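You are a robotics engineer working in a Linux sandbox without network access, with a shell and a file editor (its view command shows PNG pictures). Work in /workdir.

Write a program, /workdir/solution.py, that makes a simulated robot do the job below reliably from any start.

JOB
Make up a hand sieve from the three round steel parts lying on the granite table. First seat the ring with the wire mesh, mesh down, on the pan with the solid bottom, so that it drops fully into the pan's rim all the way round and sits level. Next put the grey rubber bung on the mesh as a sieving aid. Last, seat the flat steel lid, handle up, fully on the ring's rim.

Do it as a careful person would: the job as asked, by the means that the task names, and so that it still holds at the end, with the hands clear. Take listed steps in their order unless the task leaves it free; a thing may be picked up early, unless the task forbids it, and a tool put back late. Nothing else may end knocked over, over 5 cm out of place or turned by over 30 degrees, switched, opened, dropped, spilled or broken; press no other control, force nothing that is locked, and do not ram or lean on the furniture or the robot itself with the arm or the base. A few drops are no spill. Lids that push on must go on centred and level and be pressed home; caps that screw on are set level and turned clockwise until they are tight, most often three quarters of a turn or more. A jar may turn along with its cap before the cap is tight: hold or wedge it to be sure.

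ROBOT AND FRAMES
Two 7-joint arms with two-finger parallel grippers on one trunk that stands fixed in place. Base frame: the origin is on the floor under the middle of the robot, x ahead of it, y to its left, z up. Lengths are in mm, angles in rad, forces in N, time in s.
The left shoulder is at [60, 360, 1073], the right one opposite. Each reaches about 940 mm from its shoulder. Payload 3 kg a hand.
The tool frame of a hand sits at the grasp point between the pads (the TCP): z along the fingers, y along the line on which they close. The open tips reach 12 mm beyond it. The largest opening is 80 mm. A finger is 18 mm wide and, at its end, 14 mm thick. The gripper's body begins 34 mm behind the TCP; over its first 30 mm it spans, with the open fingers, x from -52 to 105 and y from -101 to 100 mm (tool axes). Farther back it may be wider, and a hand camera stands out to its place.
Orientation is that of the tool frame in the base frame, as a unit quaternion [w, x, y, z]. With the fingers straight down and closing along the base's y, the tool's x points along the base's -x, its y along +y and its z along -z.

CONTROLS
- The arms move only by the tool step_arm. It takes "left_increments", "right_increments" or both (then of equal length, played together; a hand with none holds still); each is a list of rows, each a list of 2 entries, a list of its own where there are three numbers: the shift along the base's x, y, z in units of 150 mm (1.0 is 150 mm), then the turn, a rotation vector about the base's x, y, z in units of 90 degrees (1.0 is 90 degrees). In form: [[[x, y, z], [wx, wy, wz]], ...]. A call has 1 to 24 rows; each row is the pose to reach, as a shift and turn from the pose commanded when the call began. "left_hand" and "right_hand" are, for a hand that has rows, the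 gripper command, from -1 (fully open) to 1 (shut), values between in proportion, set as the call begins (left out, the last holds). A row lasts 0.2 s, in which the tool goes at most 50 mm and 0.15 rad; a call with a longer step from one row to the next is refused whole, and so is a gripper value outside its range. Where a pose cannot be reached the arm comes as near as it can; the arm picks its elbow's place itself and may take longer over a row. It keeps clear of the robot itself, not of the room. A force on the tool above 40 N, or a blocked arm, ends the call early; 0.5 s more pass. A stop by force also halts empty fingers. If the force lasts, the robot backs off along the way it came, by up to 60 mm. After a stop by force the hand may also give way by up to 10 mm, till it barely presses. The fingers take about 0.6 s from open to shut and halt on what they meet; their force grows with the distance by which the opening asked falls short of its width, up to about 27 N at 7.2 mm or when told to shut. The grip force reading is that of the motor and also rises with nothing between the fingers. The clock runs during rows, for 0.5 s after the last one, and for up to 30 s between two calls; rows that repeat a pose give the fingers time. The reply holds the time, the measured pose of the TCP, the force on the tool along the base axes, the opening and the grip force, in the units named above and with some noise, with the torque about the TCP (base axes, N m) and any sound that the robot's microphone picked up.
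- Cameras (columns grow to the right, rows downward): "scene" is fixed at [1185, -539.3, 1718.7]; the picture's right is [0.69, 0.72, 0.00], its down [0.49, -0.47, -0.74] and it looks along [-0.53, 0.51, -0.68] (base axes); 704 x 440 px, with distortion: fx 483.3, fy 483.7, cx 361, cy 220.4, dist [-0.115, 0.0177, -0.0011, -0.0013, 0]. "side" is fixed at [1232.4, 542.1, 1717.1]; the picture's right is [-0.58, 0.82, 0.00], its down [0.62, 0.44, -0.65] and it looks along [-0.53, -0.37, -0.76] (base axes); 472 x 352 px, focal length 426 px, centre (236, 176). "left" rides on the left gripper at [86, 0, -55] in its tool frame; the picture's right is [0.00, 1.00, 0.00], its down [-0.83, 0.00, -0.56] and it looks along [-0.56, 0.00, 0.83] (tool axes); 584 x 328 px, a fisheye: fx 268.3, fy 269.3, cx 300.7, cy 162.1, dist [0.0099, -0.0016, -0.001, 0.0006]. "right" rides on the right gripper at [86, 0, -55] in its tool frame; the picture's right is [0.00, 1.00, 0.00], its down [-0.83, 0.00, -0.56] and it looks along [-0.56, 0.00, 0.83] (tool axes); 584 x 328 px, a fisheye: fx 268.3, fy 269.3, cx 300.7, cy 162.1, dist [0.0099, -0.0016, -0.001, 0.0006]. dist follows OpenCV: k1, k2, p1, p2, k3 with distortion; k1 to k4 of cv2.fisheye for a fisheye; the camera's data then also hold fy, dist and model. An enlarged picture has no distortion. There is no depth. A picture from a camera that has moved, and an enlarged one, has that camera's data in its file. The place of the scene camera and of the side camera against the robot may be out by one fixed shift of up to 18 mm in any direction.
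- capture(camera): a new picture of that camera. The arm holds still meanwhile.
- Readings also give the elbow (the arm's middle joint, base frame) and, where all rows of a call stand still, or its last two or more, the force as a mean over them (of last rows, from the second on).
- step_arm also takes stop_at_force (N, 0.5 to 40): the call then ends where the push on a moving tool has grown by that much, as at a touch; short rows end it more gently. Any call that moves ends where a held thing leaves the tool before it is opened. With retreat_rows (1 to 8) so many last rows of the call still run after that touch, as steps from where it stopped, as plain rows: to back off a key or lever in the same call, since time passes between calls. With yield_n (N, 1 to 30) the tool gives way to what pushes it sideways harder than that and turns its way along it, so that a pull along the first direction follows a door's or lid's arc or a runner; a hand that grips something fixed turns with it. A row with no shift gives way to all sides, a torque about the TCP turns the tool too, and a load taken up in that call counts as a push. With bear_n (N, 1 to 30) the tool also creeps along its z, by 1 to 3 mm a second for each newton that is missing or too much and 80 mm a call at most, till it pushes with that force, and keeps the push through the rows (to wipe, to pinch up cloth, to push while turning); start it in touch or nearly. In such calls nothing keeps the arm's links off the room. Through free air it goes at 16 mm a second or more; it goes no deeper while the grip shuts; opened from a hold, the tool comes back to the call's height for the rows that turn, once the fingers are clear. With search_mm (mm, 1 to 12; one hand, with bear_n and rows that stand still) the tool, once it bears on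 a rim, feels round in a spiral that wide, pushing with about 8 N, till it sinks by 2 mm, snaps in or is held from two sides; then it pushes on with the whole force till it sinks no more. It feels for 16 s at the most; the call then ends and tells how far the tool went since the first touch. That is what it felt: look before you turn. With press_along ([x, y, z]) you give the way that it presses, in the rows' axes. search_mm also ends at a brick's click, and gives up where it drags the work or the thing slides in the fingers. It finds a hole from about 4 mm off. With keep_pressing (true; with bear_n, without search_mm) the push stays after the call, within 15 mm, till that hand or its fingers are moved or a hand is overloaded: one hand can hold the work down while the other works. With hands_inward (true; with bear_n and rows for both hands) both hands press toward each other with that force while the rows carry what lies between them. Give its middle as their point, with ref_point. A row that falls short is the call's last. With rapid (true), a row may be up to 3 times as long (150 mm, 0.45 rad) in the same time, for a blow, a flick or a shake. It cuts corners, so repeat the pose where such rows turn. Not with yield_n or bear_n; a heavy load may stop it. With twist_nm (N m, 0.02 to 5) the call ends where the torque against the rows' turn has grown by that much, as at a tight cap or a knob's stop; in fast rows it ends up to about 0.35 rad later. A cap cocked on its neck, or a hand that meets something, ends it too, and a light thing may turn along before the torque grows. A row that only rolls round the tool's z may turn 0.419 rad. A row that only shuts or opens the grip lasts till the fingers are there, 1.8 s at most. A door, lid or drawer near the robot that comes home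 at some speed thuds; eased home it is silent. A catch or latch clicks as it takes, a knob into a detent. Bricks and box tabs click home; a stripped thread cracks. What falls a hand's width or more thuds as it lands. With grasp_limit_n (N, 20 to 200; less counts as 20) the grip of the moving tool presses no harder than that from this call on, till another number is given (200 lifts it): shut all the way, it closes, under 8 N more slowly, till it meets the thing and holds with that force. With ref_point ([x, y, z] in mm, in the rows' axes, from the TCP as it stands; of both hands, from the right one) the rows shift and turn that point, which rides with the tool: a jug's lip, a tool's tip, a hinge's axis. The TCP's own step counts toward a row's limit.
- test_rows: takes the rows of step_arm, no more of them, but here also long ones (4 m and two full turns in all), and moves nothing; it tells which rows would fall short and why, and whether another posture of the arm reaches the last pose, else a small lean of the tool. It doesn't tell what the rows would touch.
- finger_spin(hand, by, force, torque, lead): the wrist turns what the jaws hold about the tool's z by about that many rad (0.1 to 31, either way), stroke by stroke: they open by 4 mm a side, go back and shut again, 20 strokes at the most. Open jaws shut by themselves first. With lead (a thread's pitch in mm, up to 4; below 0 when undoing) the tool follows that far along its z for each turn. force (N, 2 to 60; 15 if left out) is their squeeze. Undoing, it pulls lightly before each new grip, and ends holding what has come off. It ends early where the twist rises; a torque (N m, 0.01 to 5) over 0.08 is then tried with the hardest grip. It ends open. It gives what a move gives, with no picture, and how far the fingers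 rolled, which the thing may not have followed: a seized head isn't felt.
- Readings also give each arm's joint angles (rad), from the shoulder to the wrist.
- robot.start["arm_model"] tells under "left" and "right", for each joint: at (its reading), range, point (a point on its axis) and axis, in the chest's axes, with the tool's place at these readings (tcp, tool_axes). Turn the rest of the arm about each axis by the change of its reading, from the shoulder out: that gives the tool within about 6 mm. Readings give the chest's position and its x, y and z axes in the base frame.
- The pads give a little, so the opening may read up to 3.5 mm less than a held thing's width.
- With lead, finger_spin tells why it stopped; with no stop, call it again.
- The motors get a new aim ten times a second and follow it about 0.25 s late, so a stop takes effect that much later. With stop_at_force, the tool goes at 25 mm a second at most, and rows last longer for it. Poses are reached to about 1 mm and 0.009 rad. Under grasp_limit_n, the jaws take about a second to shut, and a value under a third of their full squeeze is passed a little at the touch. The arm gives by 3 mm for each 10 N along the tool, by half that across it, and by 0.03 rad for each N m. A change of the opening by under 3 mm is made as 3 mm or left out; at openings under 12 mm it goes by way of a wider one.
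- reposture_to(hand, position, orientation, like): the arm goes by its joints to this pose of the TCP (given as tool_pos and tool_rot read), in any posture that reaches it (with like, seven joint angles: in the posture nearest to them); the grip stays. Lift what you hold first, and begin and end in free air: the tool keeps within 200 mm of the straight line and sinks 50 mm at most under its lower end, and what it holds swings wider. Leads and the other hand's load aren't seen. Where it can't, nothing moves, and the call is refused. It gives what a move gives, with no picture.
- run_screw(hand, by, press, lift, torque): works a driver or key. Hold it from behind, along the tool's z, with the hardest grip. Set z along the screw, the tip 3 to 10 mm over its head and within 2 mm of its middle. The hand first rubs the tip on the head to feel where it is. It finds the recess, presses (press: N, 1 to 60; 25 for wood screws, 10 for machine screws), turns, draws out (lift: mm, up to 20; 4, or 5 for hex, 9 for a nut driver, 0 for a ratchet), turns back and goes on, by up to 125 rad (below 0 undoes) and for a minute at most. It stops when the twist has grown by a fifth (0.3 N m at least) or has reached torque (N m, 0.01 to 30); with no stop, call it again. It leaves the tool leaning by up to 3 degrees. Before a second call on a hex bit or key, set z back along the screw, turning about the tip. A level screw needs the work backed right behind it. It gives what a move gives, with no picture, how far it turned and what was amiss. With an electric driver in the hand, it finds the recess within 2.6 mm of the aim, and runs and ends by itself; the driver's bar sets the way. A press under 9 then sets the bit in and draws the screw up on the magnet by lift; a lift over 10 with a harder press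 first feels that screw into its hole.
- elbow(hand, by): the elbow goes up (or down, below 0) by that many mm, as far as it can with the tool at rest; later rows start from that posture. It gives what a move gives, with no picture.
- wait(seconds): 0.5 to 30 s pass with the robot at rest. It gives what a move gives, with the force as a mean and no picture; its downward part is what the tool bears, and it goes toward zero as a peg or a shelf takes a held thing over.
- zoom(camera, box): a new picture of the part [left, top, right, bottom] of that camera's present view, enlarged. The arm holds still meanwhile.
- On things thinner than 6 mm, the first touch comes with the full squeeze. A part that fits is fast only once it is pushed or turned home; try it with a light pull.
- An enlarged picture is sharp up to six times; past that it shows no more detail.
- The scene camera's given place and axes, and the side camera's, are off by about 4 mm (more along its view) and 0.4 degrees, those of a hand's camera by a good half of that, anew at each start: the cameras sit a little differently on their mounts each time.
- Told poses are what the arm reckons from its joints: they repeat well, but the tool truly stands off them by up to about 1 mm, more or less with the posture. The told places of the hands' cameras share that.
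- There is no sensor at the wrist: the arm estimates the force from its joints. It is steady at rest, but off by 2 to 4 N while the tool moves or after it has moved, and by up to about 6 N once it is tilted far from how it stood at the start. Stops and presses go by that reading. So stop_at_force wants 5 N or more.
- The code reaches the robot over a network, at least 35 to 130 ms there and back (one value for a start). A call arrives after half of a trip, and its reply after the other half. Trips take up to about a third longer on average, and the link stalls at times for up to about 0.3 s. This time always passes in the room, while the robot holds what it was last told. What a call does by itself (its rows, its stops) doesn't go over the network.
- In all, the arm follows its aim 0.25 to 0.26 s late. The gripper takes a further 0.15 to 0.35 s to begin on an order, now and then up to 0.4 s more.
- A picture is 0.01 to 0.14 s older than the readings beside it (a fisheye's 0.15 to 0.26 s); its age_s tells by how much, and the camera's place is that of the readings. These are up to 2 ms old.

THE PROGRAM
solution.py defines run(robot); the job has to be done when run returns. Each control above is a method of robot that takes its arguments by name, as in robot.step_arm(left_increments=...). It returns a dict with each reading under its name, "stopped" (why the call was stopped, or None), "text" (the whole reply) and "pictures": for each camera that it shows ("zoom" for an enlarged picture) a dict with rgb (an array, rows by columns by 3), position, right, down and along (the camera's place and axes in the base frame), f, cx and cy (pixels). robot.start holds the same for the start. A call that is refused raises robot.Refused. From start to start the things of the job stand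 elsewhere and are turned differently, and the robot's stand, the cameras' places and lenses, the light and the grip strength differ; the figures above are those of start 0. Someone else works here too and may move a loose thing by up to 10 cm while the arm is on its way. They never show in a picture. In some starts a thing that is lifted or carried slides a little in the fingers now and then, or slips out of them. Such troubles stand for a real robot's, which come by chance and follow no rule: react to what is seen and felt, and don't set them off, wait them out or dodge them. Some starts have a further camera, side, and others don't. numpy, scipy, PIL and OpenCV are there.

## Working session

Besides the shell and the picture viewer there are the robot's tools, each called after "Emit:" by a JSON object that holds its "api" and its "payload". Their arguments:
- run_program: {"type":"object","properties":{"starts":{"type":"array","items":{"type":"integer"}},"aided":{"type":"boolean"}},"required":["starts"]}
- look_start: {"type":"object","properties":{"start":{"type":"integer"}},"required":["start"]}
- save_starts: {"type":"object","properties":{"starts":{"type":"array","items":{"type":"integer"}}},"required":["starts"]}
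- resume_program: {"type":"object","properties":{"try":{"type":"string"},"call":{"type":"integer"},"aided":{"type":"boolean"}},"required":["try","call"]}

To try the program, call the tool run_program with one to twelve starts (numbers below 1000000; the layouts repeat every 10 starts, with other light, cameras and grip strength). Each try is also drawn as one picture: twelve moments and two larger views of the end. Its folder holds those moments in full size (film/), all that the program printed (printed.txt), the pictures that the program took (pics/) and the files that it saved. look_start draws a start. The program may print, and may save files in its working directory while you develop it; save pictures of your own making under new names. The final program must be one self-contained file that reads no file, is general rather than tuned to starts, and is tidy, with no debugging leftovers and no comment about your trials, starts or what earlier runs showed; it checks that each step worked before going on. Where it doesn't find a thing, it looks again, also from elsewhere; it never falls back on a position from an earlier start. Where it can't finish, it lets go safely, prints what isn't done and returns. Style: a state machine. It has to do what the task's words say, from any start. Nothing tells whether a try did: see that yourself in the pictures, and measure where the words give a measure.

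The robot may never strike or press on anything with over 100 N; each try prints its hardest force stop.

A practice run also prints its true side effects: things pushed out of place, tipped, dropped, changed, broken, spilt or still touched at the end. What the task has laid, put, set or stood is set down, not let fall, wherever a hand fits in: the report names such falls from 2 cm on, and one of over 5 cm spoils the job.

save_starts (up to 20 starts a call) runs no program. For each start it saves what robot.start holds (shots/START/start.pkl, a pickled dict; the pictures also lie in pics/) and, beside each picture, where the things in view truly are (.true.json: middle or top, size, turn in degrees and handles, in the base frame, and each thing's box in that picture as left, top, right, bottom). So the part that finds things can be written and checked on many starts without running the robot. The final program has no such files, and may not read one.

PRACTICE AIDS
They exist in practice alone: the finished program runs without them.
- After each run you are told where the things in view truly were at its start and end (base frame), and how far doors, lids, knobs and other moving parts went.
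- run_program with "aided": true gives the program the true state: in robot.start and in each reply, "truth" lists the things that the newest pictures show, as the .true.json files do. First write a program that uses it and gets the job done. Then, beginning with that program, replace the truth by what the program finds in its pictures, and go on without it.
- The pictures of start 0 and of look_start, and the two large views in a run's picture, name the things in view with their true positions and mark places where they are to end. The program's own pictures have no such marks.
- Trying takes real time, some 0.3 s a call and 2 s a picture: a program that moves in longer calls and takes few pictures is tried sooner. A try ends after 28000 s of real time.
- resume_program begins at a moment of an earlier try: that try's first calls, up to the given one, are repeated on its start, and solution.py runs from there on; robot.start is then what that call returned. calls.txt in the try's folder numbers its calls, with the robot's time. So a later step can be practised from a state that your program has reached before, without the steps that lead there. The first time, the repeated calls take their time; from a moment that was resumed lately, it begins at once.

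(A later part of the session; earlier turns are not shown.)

Emit:
{"api": "run_program", "payload": {"starts": [30,31,32,33,34,35,37,38,39,40,41,42], "aided": true}}

```text
start 30: the program ran to its end; ended at 136 s after 85 calls; force stops 0; side effects: none; picture: runs/021_start30/film.png
truly, at the start (base frame, mm): test sieve middle [724.0, 441.0, 900.0], turned 1.0 degrees; pan sieve rim top [777.0, 91.0, 922.0], turned 143.0 degrees; rubber bung middle [673.0, -115.0, 883.0], turned -97.0 degrees; sieve lid middle [728.0, -375.0, 886.0], turned -168.0 degrees; 850 micron sieve rim top [724.0, 441.0, 922.0], turned -83.0 degrees; receiver pan middle [777.0, 91.0, 900.0], turned 163.0 degrees; centrifuge tube middle [945.0, 323.0, 934.0], turned -93.0 degrees; centrifuge tube middle [945.0, 281.0, 934.0], turned -98.0 degrees; centrifuge tube middle [945.0, 239.0, 934.0], turned -92.0 degrees
truly, at the end (base frame, mm): test sieve middle [777.0, 90.0, 952.0], turned -11.0 degrees; pan sieve rim top [777.0, 91.0, 922.0], turned 143.0 degrees; rubber bung middle [727.0, 57.0, 947.0], turned -63.0 degrees; sieve lid middle [777.0, 90.0, 990.0], turned -90.0 degrees; 850 micron sieve rim top [777.0, 90.0, 974.0], turned -95.0 degrees; screw cap middle [938.0, -120.0, 965.0], turned -97.0 degrees; centrifuge tube middle [945.0, 239.0, 934.0], turned -92.0 degrees; centrifuge tube middle [945.0, 281.0, 934.0], turned -98.0 degrees; centrifuge tube middle [945.0, 197.0, 934.0], turned -87.0 degrees; centrifuge tube middle [945.0, 323.0, 934.0], turned -93.0 degrees; receiver pan middle [777.0, 91.0, 900.0], turned 163.0 degrees; sample jar middle [938.0, -120.0, 920.0], turned -97.0 degrees; measuring cylinder middle [935.0, -240.0, 970.0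], turned -86.0 degrees; tube rack middle [945.0, 260.0, 900.0], turned -90.0 degrees; lab spoon middle [920.0, 44.0, 872.0], turned -92.0 degrees; measuring cylinder middle [1020.0, -195.0, 970.0], turned -95.0 degrees
truly, parts that move: blue pedestal top drawer slides from 0 (shut) to 400 (open) mm: 0 at the start, 0 to 0 on the way, 0 at the end; centrifuge start button slides from 0 (shut) to 2 (open) mm: -0 at the start, -0 to -0 on the way, -0 at the end; centrifuge timer knob turns from 0 (shut) to 120 (open) degrees: 0 at the start, 0 to 0 on the way, 0 at the end; blue pedestal second drawer slides from 0 (shut) to 400 (open) mm: 0 at the start, 0 to 0 on the way, 0 at the end; sieve shaker power switch turns from -7 (shut) to 7 (open) degrees: -7 at the start, -7 to -7 on the way, -7 at the end; centrifuge speed knob turns from 0 (shut) to 210 (open) degrees: 0 at the start, 0 to 0 on the way, 0 at the end; sieve shaker amplitude knob turns from 0 (shut) to 180 (open) degrees: 0 at the start, 0 to 0 on the way, 0 at the end; sieve shaker timer knob turns from 0 (shut) to 240 (open) degrees: 0 at the start, 0 to 0 on the way, 0 at the end
Setback with the bung (grasp): the fingers stand 0.0 mm apart and have no firm hold of it
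The hand sieve is made up.

start 31: the program ran to its end; ended at 289 s after 180 calls; force stops 0; side effects: none; picture: runs/021_start31/film.png
truly, at the start (base frame, mm): test sieve middle [750.0, 388.0, 900.0], turned 52.0 degrees; pan sieve rim top [754.0, 18.0, 922.0], turned 84.0 degrees; rubber bung middle [784.0, -171.0, 883.0], turned -138.0 degrees; sieve lid middle [770.0, -320.0, 886.0], turned 180.0 degrees; 850 micron sieve rim top [750.0, 388.0, 922.0], turned -32.0 degrees; receiver pan middle [754.0, 18.0, 900.0], turned 104.0 degrees
truly, at the end (base frame, mm): test sieve middle [751.0, 18.0, 952.0], turned 8.0 degrees; pan sieve rim top [750.0, 18.0, 922.0], turned 84.0 degrees; rubber bung middle [729.0, 4.0, 947.0], turned 147.0 degrees; sieve lid middle [751.0, 19.0, 990.0], turned -45.0 degrees; 850 micron sieve rim top [751.0, 18.0, 974.0], turned -76.0 degrees; screw cap middle [940.0, -122.0, 965.0], turned -98.0 degrees; receiver pan middle [750.0, 18.0, 900.0], turned 104.0 degrees; centrifuge tube middle [945.0, 197.0, 934.0], turned -87.0 degrees; centrifuge tube middle [945.0, 239.0, 934.0], turned -92.0 degrees; measuring cylinder middle [935.0, -240.0, 970.0], turned -86.0 degrees; centrifuge tube middle [945.0, 281.0, 934.0], turned -98.0 degrees; sample jar middle [940.0, -122.0, 920.0], turned -98.0 degrees; centrifuge tube middle [945.0, 323.0, 934.0], turned -93.0 degrees; tube rack middle [945.0, 260.0, 900.0], turned -90.0 degrees
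truly, parts that move: blue pedestal top drawer slides from 0 (shut) to 400 (open) mm: 0 at the start, 0 to 0 on the way, 0 at the end; centrifuge timer knob turns from 0 (shut) to 120 (open) degrees: 0 at the start, 0 to 0 on the way, 0 at the end; centrifuge speed knob turns from 0 (shut) to 210 (open) degrees: 0 at the start, 0 to 0 on the way, 0 at the end; centrifuge start button slides from 0 (shut) to 2 (open) mm: -0 at the start, -0 to -0 on the way, -0 at the end; blue pedestal second drawer slides from 0 (shut) to 400 (open) mm: 0 at the start, 0 to 0 on the way, 0 at the end; sieve shaker power switch turns from -7 (shut) to 7 (open) degrees: -7 at the start, -7 to -7 on the way, -7 at the end; sieve shaker amplitude knob turns from 0 (shut) to 180 (open) degrees: 0 at the start, 0 to 0 on the way, 0 at the end; sieve shaker timer knob turns from 0 (shut) to 240 (open) degrees: 0 at the start, 0 to 0 on the way, 0 at the end
Setback with the bung (grasp): the fingers stand 0.0 mm apart and have no firm hold of it
Setback with the bung (approach): no hand has the reach and the room to take it to its place
Setback with the bung (approach): no hand has the reach and the room to take it to its place
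The hand sieve is made up.

start 32: the program ran to its end; ended at 135 s after 84 calls; force stops 0; side effects: none; picture: runs/021_start32/film.png
truly, at the start (base frame, mm): test sieve middle [693.0, 327.0, 900.0], turned -70.0 degrees; pan sieve rim top [693.0, 8.0, 922.0], turned 164.0 degrees; rubber bung middle [701.0, -255.0, 883.0], turned -178.0 degrees; sieve lid middle [715.0, -404.0, 886.0], turned -95.0 degrees; 850 micron sieve rim top [693.0, 327.0, 922.0], turned -154.0 degrees; screw cap middle [888.0, -170.0, 965.0], turned -97.0 degrees; receiver pan middle [693.0, 8.0, 900.0], turned -176.0 degrees; measuring cylinder middle [885.0, -290.0, 970.0], turned -86.0 degrees; sample jar middle [888.0, -170.0, 920.0], turned -97.0 degrees
truly, at the end (base frame, mm): test sieve middle [693.0, 7.0, 952.0], turned -93.0 degrees; pan sieve rim top [693.0, 8.0, 922.0], turned 164.0 degrees; rubber bung middle [692.0, 9.0, 947.0], turned -133.0 degrees; sieve lid middle [693.0, 7.0, 990.0], turned -45.0 degrees; 850 micron sieve rim top [693.0, 7.0, 974.0], turned -177.0 degrees; screw cap middle [888.0, -170.0, 965.0], turned -97.0 degrees; receiver pan middle [693.0, 8.0, 900.0], turned -176.0 degrees; centrifuge tube middle [895.0, 189.0, 934.0], turned -92.0 degrees; centrifuge tube middle [895.0, 147.0, 934.0], turned -87.0 degrees; centrifuge tube middle [895.0, 231.0, 934.0], turned -98.0 degrees; centrifuge tube middle [895.0, 273.0, 934.0], turned -93.0 degrees; measuring cylinder middle [885.0, -290.0, 970.0], turned -86.0 degrees; sample jar middle [888.0, -170.0, 920.0], turned -97.0 degrees; tube rack middle [895.0, 210.0, 900.0], turned -90.0 degrees
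truly, parts that move: blue pedestal top drawer slides from 0 (shut) to 400 (open) mm: 0 at the start, 0 to 0 on the way, 0 at the end; centrifuge timer knob turns from 0 (shut) to 120 (open) degrees: 0 at the start, 0 to 0 on the way, 0 at the end; centrifuge speed knob turns from 0 (shut) to 210 (open) degrees: 0 at the start, 0 to 0 on the way, 0 at the end; centrifuge start button slides from 0 (shut) to 2 (open) mm: -0 at the start, -0 to -0 on the way, -0 at the end; blue pedestal second drawer slides from 0 (shut) to 400 (open) mm: 0 at the start, 0 to 0 on the way, 0 at the end; sieve shaker power switch turns from -7 (shut) to 7 (open) degrees: -7 at the start, -7 to -7 on the way, -7 at the end; sieve shaker amplitude knob turns from 0 (shut) to 180 (open) degrees: 0 at the start, 0 to 0 on the way, 0 at the end; tapped density tester on button slides from 0 (shut) to 2 (open) mm: -0 at the start, -0 to -0 on the way, -0 at the end
Setback with the ring (grasp): the fingers stand 0.0 mm apart and have no firm hold of it
The hand sieve is made up.

start 33: the program ran to its end; ended at 233 s after 126 calls; force stops 0; side effects: none; picture: runs/021_start33/film.png
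truly, at the start (base frame, mm): test sieve middle [744.0, 403.0, 900.0], turned 25.0 degrees; pan sieve rim top [767.0, 52.0, 922.0], turned -19.0 degrees; rubber bung middle [720.0, -173.0, 883.0], turned -26.0 degrees; sieve lid middle [722.0, -416.0, 886.0], turned 92.0 degrees; 850 micron sieve rim top [744.0, 403.0, 922.0], turned -59.0 degrees
truly, at the end (base frame, mm): test sieve middle [768.0, 52.0, 952.0], turned 36.0 degrees; pan sieve rim top [767.0, 52.0, 922.0], turned -19.0 degrees; rubber bung middle [732.0, 30.0, 947.0], turned -28.0 degrees; sieve lid middle [768.0, 52.0, 990.0], turned -75.0 degrees; 850 micron sieve rim top [768.0, 52.0, 974.0], turned -48.0 degrees; screw cap middle [938.0, -120.0, 965.0], turned -97.0 degrees; centrifuge tube middle [945.0, 239.0, 934.0], turned -92.0 degrees; centrifuge tube middle [945.0, 197.0, 934.0], turned -87.0 degrees; receiver pan middle [767.0, 52.0, 900.0], turned 1.0 degrees; centrifuge tube middle [945.0, 281.0, 934.0], turned -98.0 degrees; measuring cylinder middle [935.0, -240.0, 970.0], turned -86.0 degrees; centrifuge tube middle [945.0, 323.0, 934.0], turned -93.0 degrees; sample jar middle [938.0, -120.0, 920.0], turned -97.0 degrees; tube rack middle [945.0, 260.0, 900.0], turned -90.0 degrees; measuring cylinder middle [1020.0, -195.0, 970.0], turned -95.0 degrees; lab spoon middle [920.0, 44.0, 872.0], turned -92.0 degrees
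truly, parts that move: blue pedestal top drawer slides from 0 (shut) to 400 (open) mm: 0 at the start, 0 to 0 on the way, 0 at the end; centrifuge timer knob turns from 0 (shut) to 120 (open) degrees: 0 at the start, 0 to 0 on the way, 0 at the end; centrifuge start button slides from 0 (shut) to 2 (open) mm: -0 at the start, -0 to -0 on the way, -0 at the end; blue pedestal second drawer slides from 0 (shut) to 400 (open) mm: 0 at the start, 0 to 0 on the way, 0 at the end; centrifuge speed knob turns from 0 (shut) to 210 (open) degrees: 0 at the start, 0 to 0 on the way, 0 at the end; centrifuge power switch turns from -7 (shut) to 7 (open) degrees: -7 at the start, -7 to -7 on the way, -7 at the end; sieve shaker power switch turns from -7 (shut) to 7 (open) degrees: -7 at the start, -7 to -7 on the way, -7 at the end; sieve shaker amplitude knob turns from 0 (shut) to 180 (open) degrees: 0 at the start, 0 to 0 on the way, 0 at the end
Setback with the ring (grasp): the fingers stand 0.0 mm apart and have no firm hold of it
Setback with the ring (sight): stopped in row 6 (left hand): the held thing left the tool; the commanded pose is now the measured one
Setback with the lid (sight): stopped in row 7 (right hand): the held thing left the tool; the commanded pose is now the measured one
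Setback with the lid (approach): it is no longer where it was seen
The hand sieve is made up.

start 34: the program ran to its end; ended at 116 s after 69 calls; force stops 0; side effects: none; picture: runs/021_start34/film.png
truly, at the start (base frame, mm): test sieve middle [698.0, 330.0, 900.0], turned -32.0 degrees; pan sieve rim top [695.0, -45.0, 922.0], turned -5.0 degrees; rubber bung middle [633.0, -217.0, 883.0], turned 49.0 degrees; sieve lid middle [720.0, -370.0, 886.0], turned 180.0 degrees; 850 micron sieve rim top [698.0, 330.0, 922.0], turned -116.0 degrees; receiver pan middle [695.0, -45.0, 900.0], turned 15.0 degrees; screw cap middle [888.0, -170.0, 965.0], turned -97.0 degrees; measuring cylinder middle [885.0, -290.0, 970.0], turned -86.0 degrees; sample jar middle [888.0, -170.0, 920.0], turned -97.0 degrees; centrifuge tube middle [895.0, 273.0, 934.0], turned -93.0 degrees; centrifuge tube middle [895.0, 231.0, 934.0], turned -98.0 degrees; centrifuge tube middle [895.0, 189.0, 934.0], turned -92.0 degrees; centrifuge tube middle [895.0, 147.0, 934.0], turned -87.0 degrees; tube rack middle [895.0, 210.0, 900.0], turned -90.0 degrees; measuring cylinder middle [970.0, -245.0, 970.0], turned -95.0 degrees; lab spoon middle [870.0, -6.0, 872.0], turned -92.0 degrees
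truly, at the end (base frame, mm): test sieve middle [695.0, -46.0, 952.0], turned -66.0 degrees; pan sieve rim top [695.0, -45.0, 922.0], turned -5.0 degrees; rubber bung middle [695.0, -45.0, 947.0], turned 94.0 degrees; sieve lid middle [695.0, -47.0, 990.0], turned -30.0 degrees; 850 micron sieve rim top [695.0, -46.0, 974.0], turned -150.0 degrees; screw cap middle [888.0, -170.0, 965.0], turned -97.0 degrees; receiver pan middle [695.0, -45.0, 900.0], turned 15.0 degrees; centrifuge tube middle [895.0, 147.0, 934.0], turned -87.0 degrees; measuring cylinder middle [885.0, -290.0, 970.0], turned -86.0 degrees; centrifuge tube middle [895.0, 189.0, 934.0], turned -92.0 degrees; centrifuge tube middle [895.0, 231.0, 934.0], turned -98.0 degrees; sample jar middle [888.0, -170.0, 920.0], turned -97.0 degrees; centrifuge tube middle [895.0, 273.0, 934.0], turned -93.0 degrees; tube rack middle [895.0, 210.0, 900.0], turned -90.0 degrees
truly, parts that move: blue pedestal top drawer slides from 0 (shut) to 400 (open) mm: 0 at the start, 0 to 0 on the way, 0 at the end; centrifuge timer knob turns from 0 (shut) to 120 (open) degrees: 0 at the start, 0 to 0 on the way, 0 at the end; centrifuge speed knob turns from 0 (shut) to 210 (open) degrees: 0 at the start, 0 to 0 on the way, 0 at the end; centrifuge start button slides from 0 (shut) to 2 (open) mm: -0 at the start, -0 to -0 on the way, -0 at the end; blue pedestal second drawer slides from 0 (shut) to 400 (open) mm: 0 at the start, 0 to 0 on the way, 0 at the end; sieve shaker timer knob turns from 0 (shut) to 240 (open) degrees: 0 at the start, 0 to 0 on the way, 0 at the end; sieve shaker power switch turns from -7 (shut) to 7 (open) degrees: -7 at the start, -7 to -7 on the way, -7 at the end; sieve shaker amplitude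 knob turns from 0 (shut) to 180 (open) degrees: 0 at the start, 0 to 0 on the way, 0 at the end
The hand sieve is made up.

start 35: the program ran to its end; ended at 115 s after 71 calls; force stops 0; side effects: none; picture: runs/021_start35/film.png
truly, at the start (base frame, mm): test sieve middle [648.0, 383.0, 900.0], turned -29.0 degrees; pan sieve rim top [664.0, 86.0, 922.0], turned -97.0 degrees; rubber bung middle [726.0, -114.0, 883.0], turned -47.0 degrees; sieve lid middle [647.0, -343.0, 886.0], turned 0.0 degrees; 850 micron sieve rim top [648.0, 383.0, 922.0], turned -113.0 degrees; receiver pan middle [664.0, 86.0, 900.0], turned -77.0 degrees; screw cap middle [838.0, -120.0, 965.0], turned -97.0 degrees; sample jar middle [838.0, -120.0, 920.0], turned -97.0 degrees; measuring cylinder middle [835.0, -240.0, 970.0], turned -86.0 degrees
truly, at the end (base frame, mm): test sieve middle [664.0, 86.0, 952.0], turned -66.0 degrees; pan sieve rim top [664.0, 86.0, 922.0], turned -97.0 degrees; rubber bung middle [664.0, 85.0, 947.0], turned -62.0 degrees; sieve lid middle [664.0, 86.0, 990.0], turned 45.0 degrees; 850 micron sieve rim top [664.0, 86.0, 974.0], turned -150.0 degrees; screw cap middle [838.0, -120.0, 965.0], turned -97.0 degrees; receiver pan middle [664.0, 86.0, 900.0], turned -77.0 degrees; centrifuge tube middle [845.0, 239.0, 934.0], turned -92.0 degrees; centrifuge tube middle [845.0, 281.0, 934.0], turned -98.0 degrees; centrifuge tube middle [845.0, 197.0, 934.0], turned -87.0 degrees; centrifuge tube middle [845.0, 323.0, 934.0], turned -93.0 degrees; sample jar middle [838.0, -120.0, 920.0], turned -97.0 degrees; measuring cylinder middle [835.0, -240.0, 970.0], turned -86.0 degrees; tube rack middle [845.0, 260.0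, 900.0], turned -90.0 degrees; lab spoon middle [820.0, 45.0, 872.0], turned -92.0 degrees
truly, parts that move: blue pedestal top drawer slides from 0 (shut) to 400 (open) mm: 0 at the start, 0 to 0 on the way, 0 at the end; centrifuge timer knob turns from 0 (shut) to 120 (open) degrees: 0 at the start, 0 to 0 on the way, 0 at the end; centrifuge speed knob turns from 0 (shut) to 210 (open) degrees: 0 at the start, 0 to 0 on the way, 0 at the end; centrifuge start button slides from 0 (shut) to 2 (open) mm: -0 at the start, -0 to -0 on the way, -0 at the end; blue pedestal second drawer slides from 0 (shut) to 400 (open) mm: 0 at the start, 0 to 0 on the way, 0 at the end; sieve shaker power switch turns from -7 (shut) to 7 (open) degrees: -7 at the start, -7 to -7 on the way, -7 at the end; sieve shaker amplitude knob turns from 0 (shut) to 180 (open) degrees: 0 at the start, 0 to 0 on the way, 0 at the end; sieve shaker timer knob turns from 0 (shut) to 240 (open) degrees: 0 at the start, 0 to 0 on the way, 0 at the end
The hand sieve is made up.

start 37: the program ran to its end; ended at 138 s after 83 calls; force stops 0; side effects: none; picture: runs/021_start37/film.png
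truly, at the start (base frame, mm): test sieve middle [675.0, 390.0, 900.0], turned -79.0 degrees; pan sieve rim top [720.0, 70.0, 922.0], turned 160.0 degrees; rubber bung middle [649.0, -66.0, 883.0], turned -119.0 degrees; sieve lid middle [694.0, -255.0, 886.0], turned 175.0 degrees; 850 micron sieve rim top [675.0, 390.0, 922.0], turned -163.0 degrees; receiver pan middle [720.0, 70.0, 900.0], turned -180.0 degrees; screw cap middle [888.0, -70.0, 965.0], turned -97.0 degrees; measuring cylinder middle [885.0, -190.0, 970.0], turned -86.0 degrees; sample jar middle [888.0, -70.0, 920.0], turned -97.0 degrees; centrifuge tube middle [895.0, 331.0, 934.0], turned -98.0 degrees; centrifuge tube middle [895.0, 289.0, 934.0], turned -92.0 degrees; centrifuge tube middle [895.0, 373.0, 934.0], turned -93.0 degrees; centrifuge tube middle [895.0, 247.0, 934.0], turned -87.0 degrees
truly, at the end (base frame, mm): test sieve middle [721.0, 70.0, 952.0], turned -118.0 degrees; pan sieve rim top [720.0, 70.0, 922.0], turned 160.0 degrees; rubber bung middle [701.0, 53.0, 947.0], turned -89.0 degrees; sieve lid middle [721.0, 71.0, 990.0], turned -45.0 degrees; 850 micron sieve rim top [721.0, 70.0, 974.0], turned 158.0 degrees; screw cap middle [888.0, -70.0, 965.0], turned -97.0 degrees; centrifuge tube middle [895.0, 247.0, 934.0], turned -87.0 degrees; receiver pan middle [720.0, 70.0, 900.0], turned 180.0 degrees; centrifuge tube middle [895.0, 289.0, 934.0], turned -92.0 degrees; measuring cylinder middle [885.0, -190.0, 970.0], turned -86.0 degrees; centrifuge tube middle [895.0, 331.0, 934.0], turned -98.0 degrees; sample jar middle [888.0, -70.0, 920.0], turned -97.0 degrees; centrifuge tube middle [895.0, 373.0, 934.0], turned -93.0 degrees; tube rack middle [895.0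, 310.0, 900.0], turned -90.0 degrees; measuring cylinder middle [970.0, -145.0, 970.0], turned -95.0 degrees
truly, parts that move: blue pedestal top drawer slides from 0 (shut) to 400 (open) mm: 0 at the start, 0 to 0 on the way, 0 at the end; centrifuge timer knob turns from 0 (shut) to 120 (open) degrees: 0 at the start, 0 to 0 on the way, 0 at the end; blue pedestal second drawer slides from 0 (shut) to 400 (open) mm: 0 at the start, 0 to 0 on the way, 0 at the end; centrifuge speed knob turns from 0 (shut) to 210 (open) degrees: 0 at the start, 0 to 0 on the way, 0 at the end; sieve shaker power switch turns from -7 (shut) to 7 (open) degrees: -7 at the start, -7 to -7 on the way, -7 at the end; sieve shaker amplitude knob turns from 0 (shut) to 180 (open) degrees: 0 at the start, 0 to 0 on the way, 0 at the end; sieve shaker timer knob turns from 0 (shut) to 240 (open) degrees: 0 at the start, 0 to 0 on the way, 0 at the end
Setback with the ring (sight): stopped in row 6 (left hand): the held thing left the tool; the commanded pose is now the measured one
The hand sieve is made up.

start 38: the program ran to its end; ended at 162 s after 98 calls; force stops 0; side effects: none; picture: runs/021_start38/film.png
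truly, at the start (base frame, mm): test sieve middle [701.0, 257.0, 900.0], turned 97.0 degrees; pan sieve rim top [720.0, 20.0, 922.0], turned 160.0 degrees; rubber bung middle [694.0, -165.0, 883.0], turned -79.0 degrees; sieve lid middle [720.0, -320.0, 886.0], turned -180.0 degrees; 850 micron sieve rim top [701.0, 257.0, 922.0], turned 13.0 degrees; measuring cylinder middle [885.0, -240.0, 970.0], turned -86.0 degrees; screw cap middle [888.0, -120.0, 965.0], turned -97.0 degrees; centrifuge tube middle [895.0, 323.0, 934.0], turned -93.0 degrees; centrifuge tube middle [895.0, 281.0, 934.0], turned -98.0 degrees; sample jar middle [888.0, -120.0, 920.0], turned -97.0 degrees; centrifuge tube middle [895.0, 239.0, 934.0], turned -92.0 degrees; centrifuge tube middle [895.0, 197.0, 934.0], turned -87.0 degrees; tube rack middle [895.0, 260.0, 900.0], turned -90.0 degrees; measuring cylinder middle [970.0, -195.0, 970.0], turned -95.0 degrees; receiver pan middle [720.0, 20.0, 900.0], turned -180.0 degrees; lint free wipe middle [891.0, -414.0, 871.0], its own corners [[946.0, -349.0, 871.0], [847.0, -348.0, 871.0], [839.0, -477.0, 872.0], [937.0, -478.0, 871.0]], 100% lying open
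truly, at the end (base frame, mm): test sieve middle [720.0, 19.0, 952.0], turned 62.0 degrees; pan sieve rim top [720.0, 20.0, 922.0], turned 160.0 degrees; rubber bung middle [720.0, 23.0, 947.0], turned -64.0 degrees; sieve lid middle [720.0, 19.0, 990.0], turned -30.0 degrees; 850 micron sieve rim top [720.0, 19.0, 974.0], turned -22.0 degrees; screw cap middle [888.0, -120.0, 965.0], turned -97.0 degrees; centrifuge tube middle [895.0, 197.0, 934.0], turned -87.0 degrees; receiver pan middle [720.0, 20.0, 900.0], turned -180.0 degrees; centrifuge tube middle [895.0, 239.0, 934.0], turned -92.0 degrees; measuring cylinder middle [885.0, -240.0, 970.0], turned -86.0 degrees; centrifuge tube middle [895.0, 281.0, 934.0], turned -98.0 degrees; sample jar middle [888.0, -120.0, 920.0], turned -97.0 degrees; centrifuge tube middle [895.0, 323.0, 934.0], turned -93.0 degrees; tube rack middle [895.0, 260.0, 900.0], turned -90.0 degrees; measuring cylinder middle [970.0, -195.0, 970.0], turned -95.0 degrees; lab spoon middle [870.0, 45.0, 872.0], turned -92.0 degrees
truly, parts that move: blue pedestal top drawer slides from 0 (shut) to 400 (open) mm: 0 at the start, 0 to 0 on the way, 0 at the end; centrifuge speed knob turns from 0 (shut) to 210 (open) degrees: 0 at the start, 0 to 0 on the way, 0 at the end; centrifuge timer knob turns from 0 (shut) to 120 (open) degrees: 0 at the start, 0 to 0 on the way, 0 at the end; blue pedestal second drawer slides from 0 (shut) to 400 (open) mm: 0 at the start, 0 to 0 on the way, 0 at the end; sieve shaker power switch turns from -7 (shut) to 7 (open) degrees: -7 at the start, -7 to -7 on the way, -7 at the end; sieve shaker amplitude knob turns from 0 (shut) to 180 (open) degrees: 0 at the start, 0 to 0 on the way, 0 at the end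; sieve shaker timer knob turns from 0 (shut) to 240 (open) degrees: 0 at the start, 0 to 0 on the way, 0 at the end
Setback with the lid (sight): stopped in row 13 (right hand): the held thing left the tool; the commanded pose is now the measured one
Setback with the lid (sight): stopped in row 8 (right hand): the held thing left the tool; the commanded pose is now the measured one
The hand sieve is made up.

start 39: the program ran to its end; ended at 115 s after 69 calls; force stops 0; side effects: none; picture: runs/021_start39/film.png
truly, at the start (base frame, mm): test sieve middle [755.0, 230.0, 900.0], turned 94.0 degrees; pan sieve rim top [743.0, -9.0, 922.0], turned -27.0 degrees; rubber bung middle [730.0, -292.0, 883.0], turned -147.0 degrees; sieve lid middle [724.0, -442.0, 886.0], turned -178.0 degrees; 850 micron sieve rim top [755.0, 230.0, 922.0], turned 10.0 degrees; receiver pan middle [743.0, -9.0, 900.0], turned -7.0 degrees
truly, at the end (base frame, mm): test sieve middle [743.0, -9.0, 952.0], turned 77.0 degrees; pan sieve rim top [743.0, -9.0, 922.0], turned -27.0 degrees; rubber bung middle [744.0, -9.0, 947.0], turned -132.0 degrees; sieve lid middle [744.0, -10.0, 990.0], turned -45.0 degrees; 850 micron sieve rim top [743.0, -9.0, 974.0], turned -7.0 degrees; screw cap middle [938.0, -120.0, 965.0], turned -97.0 degrees; receiver pan middle [743.0, -9.0, 900.0], turned -7.0 degrees; measuring cylinder middle [935.0, -240.0, 970.0], turned -86.0 degrees; centrifuge tube middle [945.0, 197.0, 934.0], turned -87.0 degrees; centrifuge tube middle [945.0, 239.0, 934.0], turned -92.0 degrees; centrifuge tube middle [945.0, 281.0, 934.0], turned -98.0 degrees; sample jar middle [938.0, -120.0, 920.0], turned -97.0 degrees; centrifuge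 tube middle [945.0, 323.0, 934.0], turned -93.0 degrees; tube rack middle [945.0, 260.0, 900.0], turned -90.0 degrees
truly, parts that move: blue pedestal top drawer slides from 0 (shut) to 400 (open) mm: 0 at the start, 0 to 0 on the way, 0 at the end; centrifuge speed knob turns from 0 (shut) to 210 (open) degrees: 0 at the start, 0 to 0 on the way, 0 at the end; centrifuge timer knob turns from 0 (shut) to 120 (open) degrees: 0 at the start, 0 to 0 on the way, 0 at the end; blue pedestal second drawer slides from 0 (shut) to 400 (open) mm: 0 at the start, 0 to 0 on the way, 0 at the end; sieve shaker timer knob turns from 0 (shut) to 240 (open) degrees: 0 at the start, 0 to 0 on the way, 0 at the end; tapped density tester on button slides from 0 (shut) to 2 (open) mm: -0 at the start, -0 to -0 on the way, -0 at the end; sieve shaker amplitude knob turns from 0 (shut) to 180 (open) degrees: 0 at the start, 0 to 0 on the way, 0 at the end
The hand sieve is made up.

start 40: the program ran to its end; ended at 114 s after 69 calls; force stops 0; side effects: none; picture: runs/021_start40/film.png
truly, at the start (base frame, mm): test sieve middle [724.0, 441.0, 900.0], turned 1.0 degrees; pan sieve rim top [777.0, 91.0, 922.0], turned 143.0 degrees; rubber bung middle [673.0, -115.0, 883.0], turned -97.0 degrees; sieve lid middle [728.0, -375.0, 886.0], turned -168.0 degrees; 850 micron sieve rim top [724.0, 441.0, 922.0], turned -83.0 degrees; receiver pan middle [777.0, 91.0, 900.0], turned 163.0 degrees; screw cap middle [938.0, -120.0, 965.0], turned -97.0 degrees
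truly, at the end (base frame, mm): test sieve middle [777.0, 90.0, 952.0], turned -11.0 degrees; pan sieve rim top [777.0, 91.0, 922.0], turned 143.0 degrees; rubber bung middle [759.0, 80.0, 947.0], turned -97.0 degrees; sieve lid middle [777.0, 90.0, 990.0], turned -89.0 degrees; 850 micron sieve rim top [777.0, 90.0, 974.0], turned -95.0 degrees; screw cap middle [938.0, -120.0, 965.0], turned -97.0 degrees; centrifuge tube middle [945.0, 239.0, 934.0], turned -92.0 degrees; centrifuge tube middle [945.0, 281.0, 934.0], turned -98.0 degrees; centrifuge tube middle [945.0, 197.0, 934.0], turned -87.0 degrees; centrifuge tube middle [945.0, 323.0, 934.0], turned -93.0 degrees; receiver pan middle [777.0, 91.0, 900.0], turned 163.0 degrees; sample jar middle [938.0, -120.0, 920.0], turned -97.0 degrees; measuring cylinder middle [935.0, -240.0, 970.0], turned -86.0 degrees; tube rack middle [945.0, 260.0, 900.0], turned -90.0 degrees; lab spoon middle [920.0, 45.0, 872.0], turned -92.0 degrees; measuring cylinder middle [1020.0, -195.0, 970.0], turned -95.0 degrees
truly, parts that move: blue pedestal top drawer slides from 0 (shut) to 400 (open) mm: 0 at the start, 0 to 0 on the way, 0 at the end; centrifuge start button slides from 0 (shut) to 2 (open) mm: -0 at the start, -0 to -0 on the way, -0 at the end; centrifuge timer knob turns from 0 (shut) to 120 (open) degrees: 0 at the start, 0 to 0 on the way, 0 at the end; blue pedestal second drawer slides from 0 (shut) to 400 (open) mm: 0 at the start, 0 to 0 on the way, 0 at the end; sieve shaker power switch turns from -7 (shut) to 7 (open) degrees: -7 at the start, -7 to -7 on the way, -7 at the end; centrifuge speed knob turns from 0 (shut) to 210 (open) degrees: 0 at the start, 0 to 0 on the way, 0 at the end; sieve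 shaker timer knob turns from 0 (shut) to 240 (open) degrees: 0 at the start, 0 to 0 on the way, 0 at the end
The hand sieve is made up.

start 41: the program ran to its end; ended at 116 s after 69 calls; force stops 0; side effects: none; picture: runs/021_start41/film.png
truly, at the start (base frame, mm): test sieve middle [750.0, 388.0, 900.0], turned 52.0 degrees; pan sieve rim top [754.0, 18.0, 922.0], turned 84.0 degrees; rubber bung middle [784.0, -171.0, 883.0], turned -138.0 degrees; sieve lid middle [770.0, -320.0, 886.0], turned 180.0 degrees; 850 micron sieve rim top [750.0, 388.0, 922.0], turned -32.0 degrees; receiver pan middle [754.0, 18.0, 900.0], turned 104.0 degrees
truly, at the end (base frame, mm): test sieve middle [754.0, 18.0, 952.0], turned 11.0 degrees; pan sieve rim top [754.0, 18.0, 922.0], turned 84.0 degrees; rubber bung middle [732.0, 4.0, 947.0], turned -123.0 degrees; sieve lid middle [754.0, 17.0, 990.0], turned -45.0 degrees; 850 micron sieve rim top [754.0, 18.0, 974.0], turned -73.0 degrees; screw cap middle [938.0, -120.0, 965.0], turned -97.0 degrees; receiver pan middle [754.0, 18.0, 900.0], turned 104.0 degrees; centrifuge tube middle [945.0, 197.0, 934.0], turned -87.0 degrees; centrifuge tube middle [945.0, 239.0, 934.0], turned -92.0 degrees; measuring cylinder middle [935.0, -240.0, 970.0], turned -86.0 degrees; centrifuge tube middle [945.0, 281.0, 934.0], turned -98.0 degrees; sample jar middle [938.0, -120.0, 920.0], turned -97.0 degrees; centrifuge tube middle [945.0, 323.0, 934.0], turned -93.0 degrees; tube rack middle [945.0, 260.0, 900.0], turned -90.0 degrees
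truly, parts that move: blue pedestal top drawer slides from 0 (shut) to 400 (open) mm: 0 at the start, 0 to 0 on the way, 0 at the end; centrifuge timer knob turns from 0 (shut) to 120 (open) degrees: 0 at the start, 0 to 0 on the way, 0 at the end; centrifuge speed knob turns from 0 (shut) to 210 (open) degrees: 0 at the start, 0 to 0 on the way, 0 at the end; centrifuge start button slides from 0 (shut) to 2 (open) mm: -0 at the start, -0 to -0 on the way, -0 at the end; blue pedestal second drawer slides from 0 (shut) to 400 (open) mm: 0 at the start, 0 to 0 on the way, 0 at the end; sieve shaker power switch turns from -7 (shut) to 7 (open) degrees: -7 at the start, -7 to -7 on the way, -7 at the end; sieve shaker amplitude knob turns from 0 (shut) to 180 (open) degrees: 0 at the start, 0 to 0 on the way, 0 at the end; sieve shaker timer knob turns from 0 (shut) to 240 (open) degrees: 0 at the start, 0 to 0 on the way, 0 at the end
The hand sieve is made up.

start 42: the program ran to its end; ended at 141 s after 85 calls; force stops 0; side effects: none; picture: runs/021_start42/film.png
truly, at the start (base frame, mm): test sieve middle [693.0, 327.0, 900.0], turned -70.0 degrees; pan sieve rim top [693.0, 8.0, 922.0], turned 164.0 degrees; rubber bung middle [701.0, -255.0, 883.0], turned -178.0 degrees; sieve lid middle [715.0, -404.0, 886.0], turned -95.0 degrees; 850 micron sieve rim top [693.0, 327.0, 922.0], turned -154.0 degrees; screw cap middle [888.0, -170.0, 965.0], turned -97.0 degrees; receiver pan middle [693.0, 8.0, 900.0], turned -176.0 degrees; sample jar middle [888.0, -170.0, 920.0], turned -97.0 degrees; measuring cylinder middle [885.0, -290.0, 970.0], turned -86.0 degrees; lab spoon middle [870.0, -6.0, 872.0], turned -92.0 degrees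; measuring cylinder middle [970.0, -245.0, 970.0], turned -95.0 degrees
truly, at the end (base frame, mm): test sieve middle [694.0, 7.0, 952.0], turned -107.0 degrees; pan sieve rim top [693.0, 8.0, 922.0], turned 164.0 degrees; rubber bung middle [695.0, 6.0, 947.0], turned -85.0 degrees; sieve lid middle [694.0, 7.0, 990.0], turned -45.0 degrees; 850 micron sieve rim top [694.0, 7.0, 974.0], turned 169.0 degrees; screw cap middle [888.0, -170.0, 965.0], turned -97.0 degrees; receiver pan middle [693.0, 8.0, 900.0], turned -176.0 degrees; centrifuge tube middle [895.0, 189.0, 934.0], turned -92.0 degrees; centrifuge tube middle [895.0, 147.0, 934.0], turned -87.0 degrees; centrifuge tube middle [895.0, 231.0, 934.0], turned -98.0 degrees; centrifuge tube middle [895.0, 273.0, 934.0], turned -93.0 degrees; measuring cylinder middle [885.0, -290.0, 970.0], turned -86.0 degrees; sample jar middle [888.0, -170.0, 920.0], turned -97.0 degrees; tube rack middle [895.0, 210.0, 900.0], turned -90.0 degrees
truly, parts that move: blue pedestal top drawer slides from 0 (shut) to 400 (open) mm: 0 at the start, 0 to 0 on the way, 0 at the end; centrifuge timer knob turns from 0 (shut) to 120 (open) degrees: 0 at the start, 0 to 0 on the way, 0 at the end; centrifuge speed knob turns from 0 (shut) to 210 (open) degrees: 0 at the start, 0 to 0 on the way, 0 at the end; centrifuge start button slides from 0 (shut) to 2 (open) mm: -0 at the start, -0 to -0 on the way, -0 at the end; blue pedestal second drawer slides from 0 (shut) to 400 (open) mm: 0 at the start, 0 to 0 on the way, 0 at the end; sieve shaker power switch turns from -7 (shut) to 7 (open) degrees: -7 at the start, -7 to -7 on the way, -7 at the end; sieve shaker amplitude knob turns from 0 (shut) to 180 (open) degrees: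 0 at the start, 0 to 0 on the way, 0 at the end; tapped density tester on button slides from 0 (shut) to 2 (open) mm: -0 at the start, -0 to -0 on the way, -0 at the end
Setback with the bung (grasp): the fingers stand 0.0 mm apart and have no firm hold of it
The hand sieve is made up.
```

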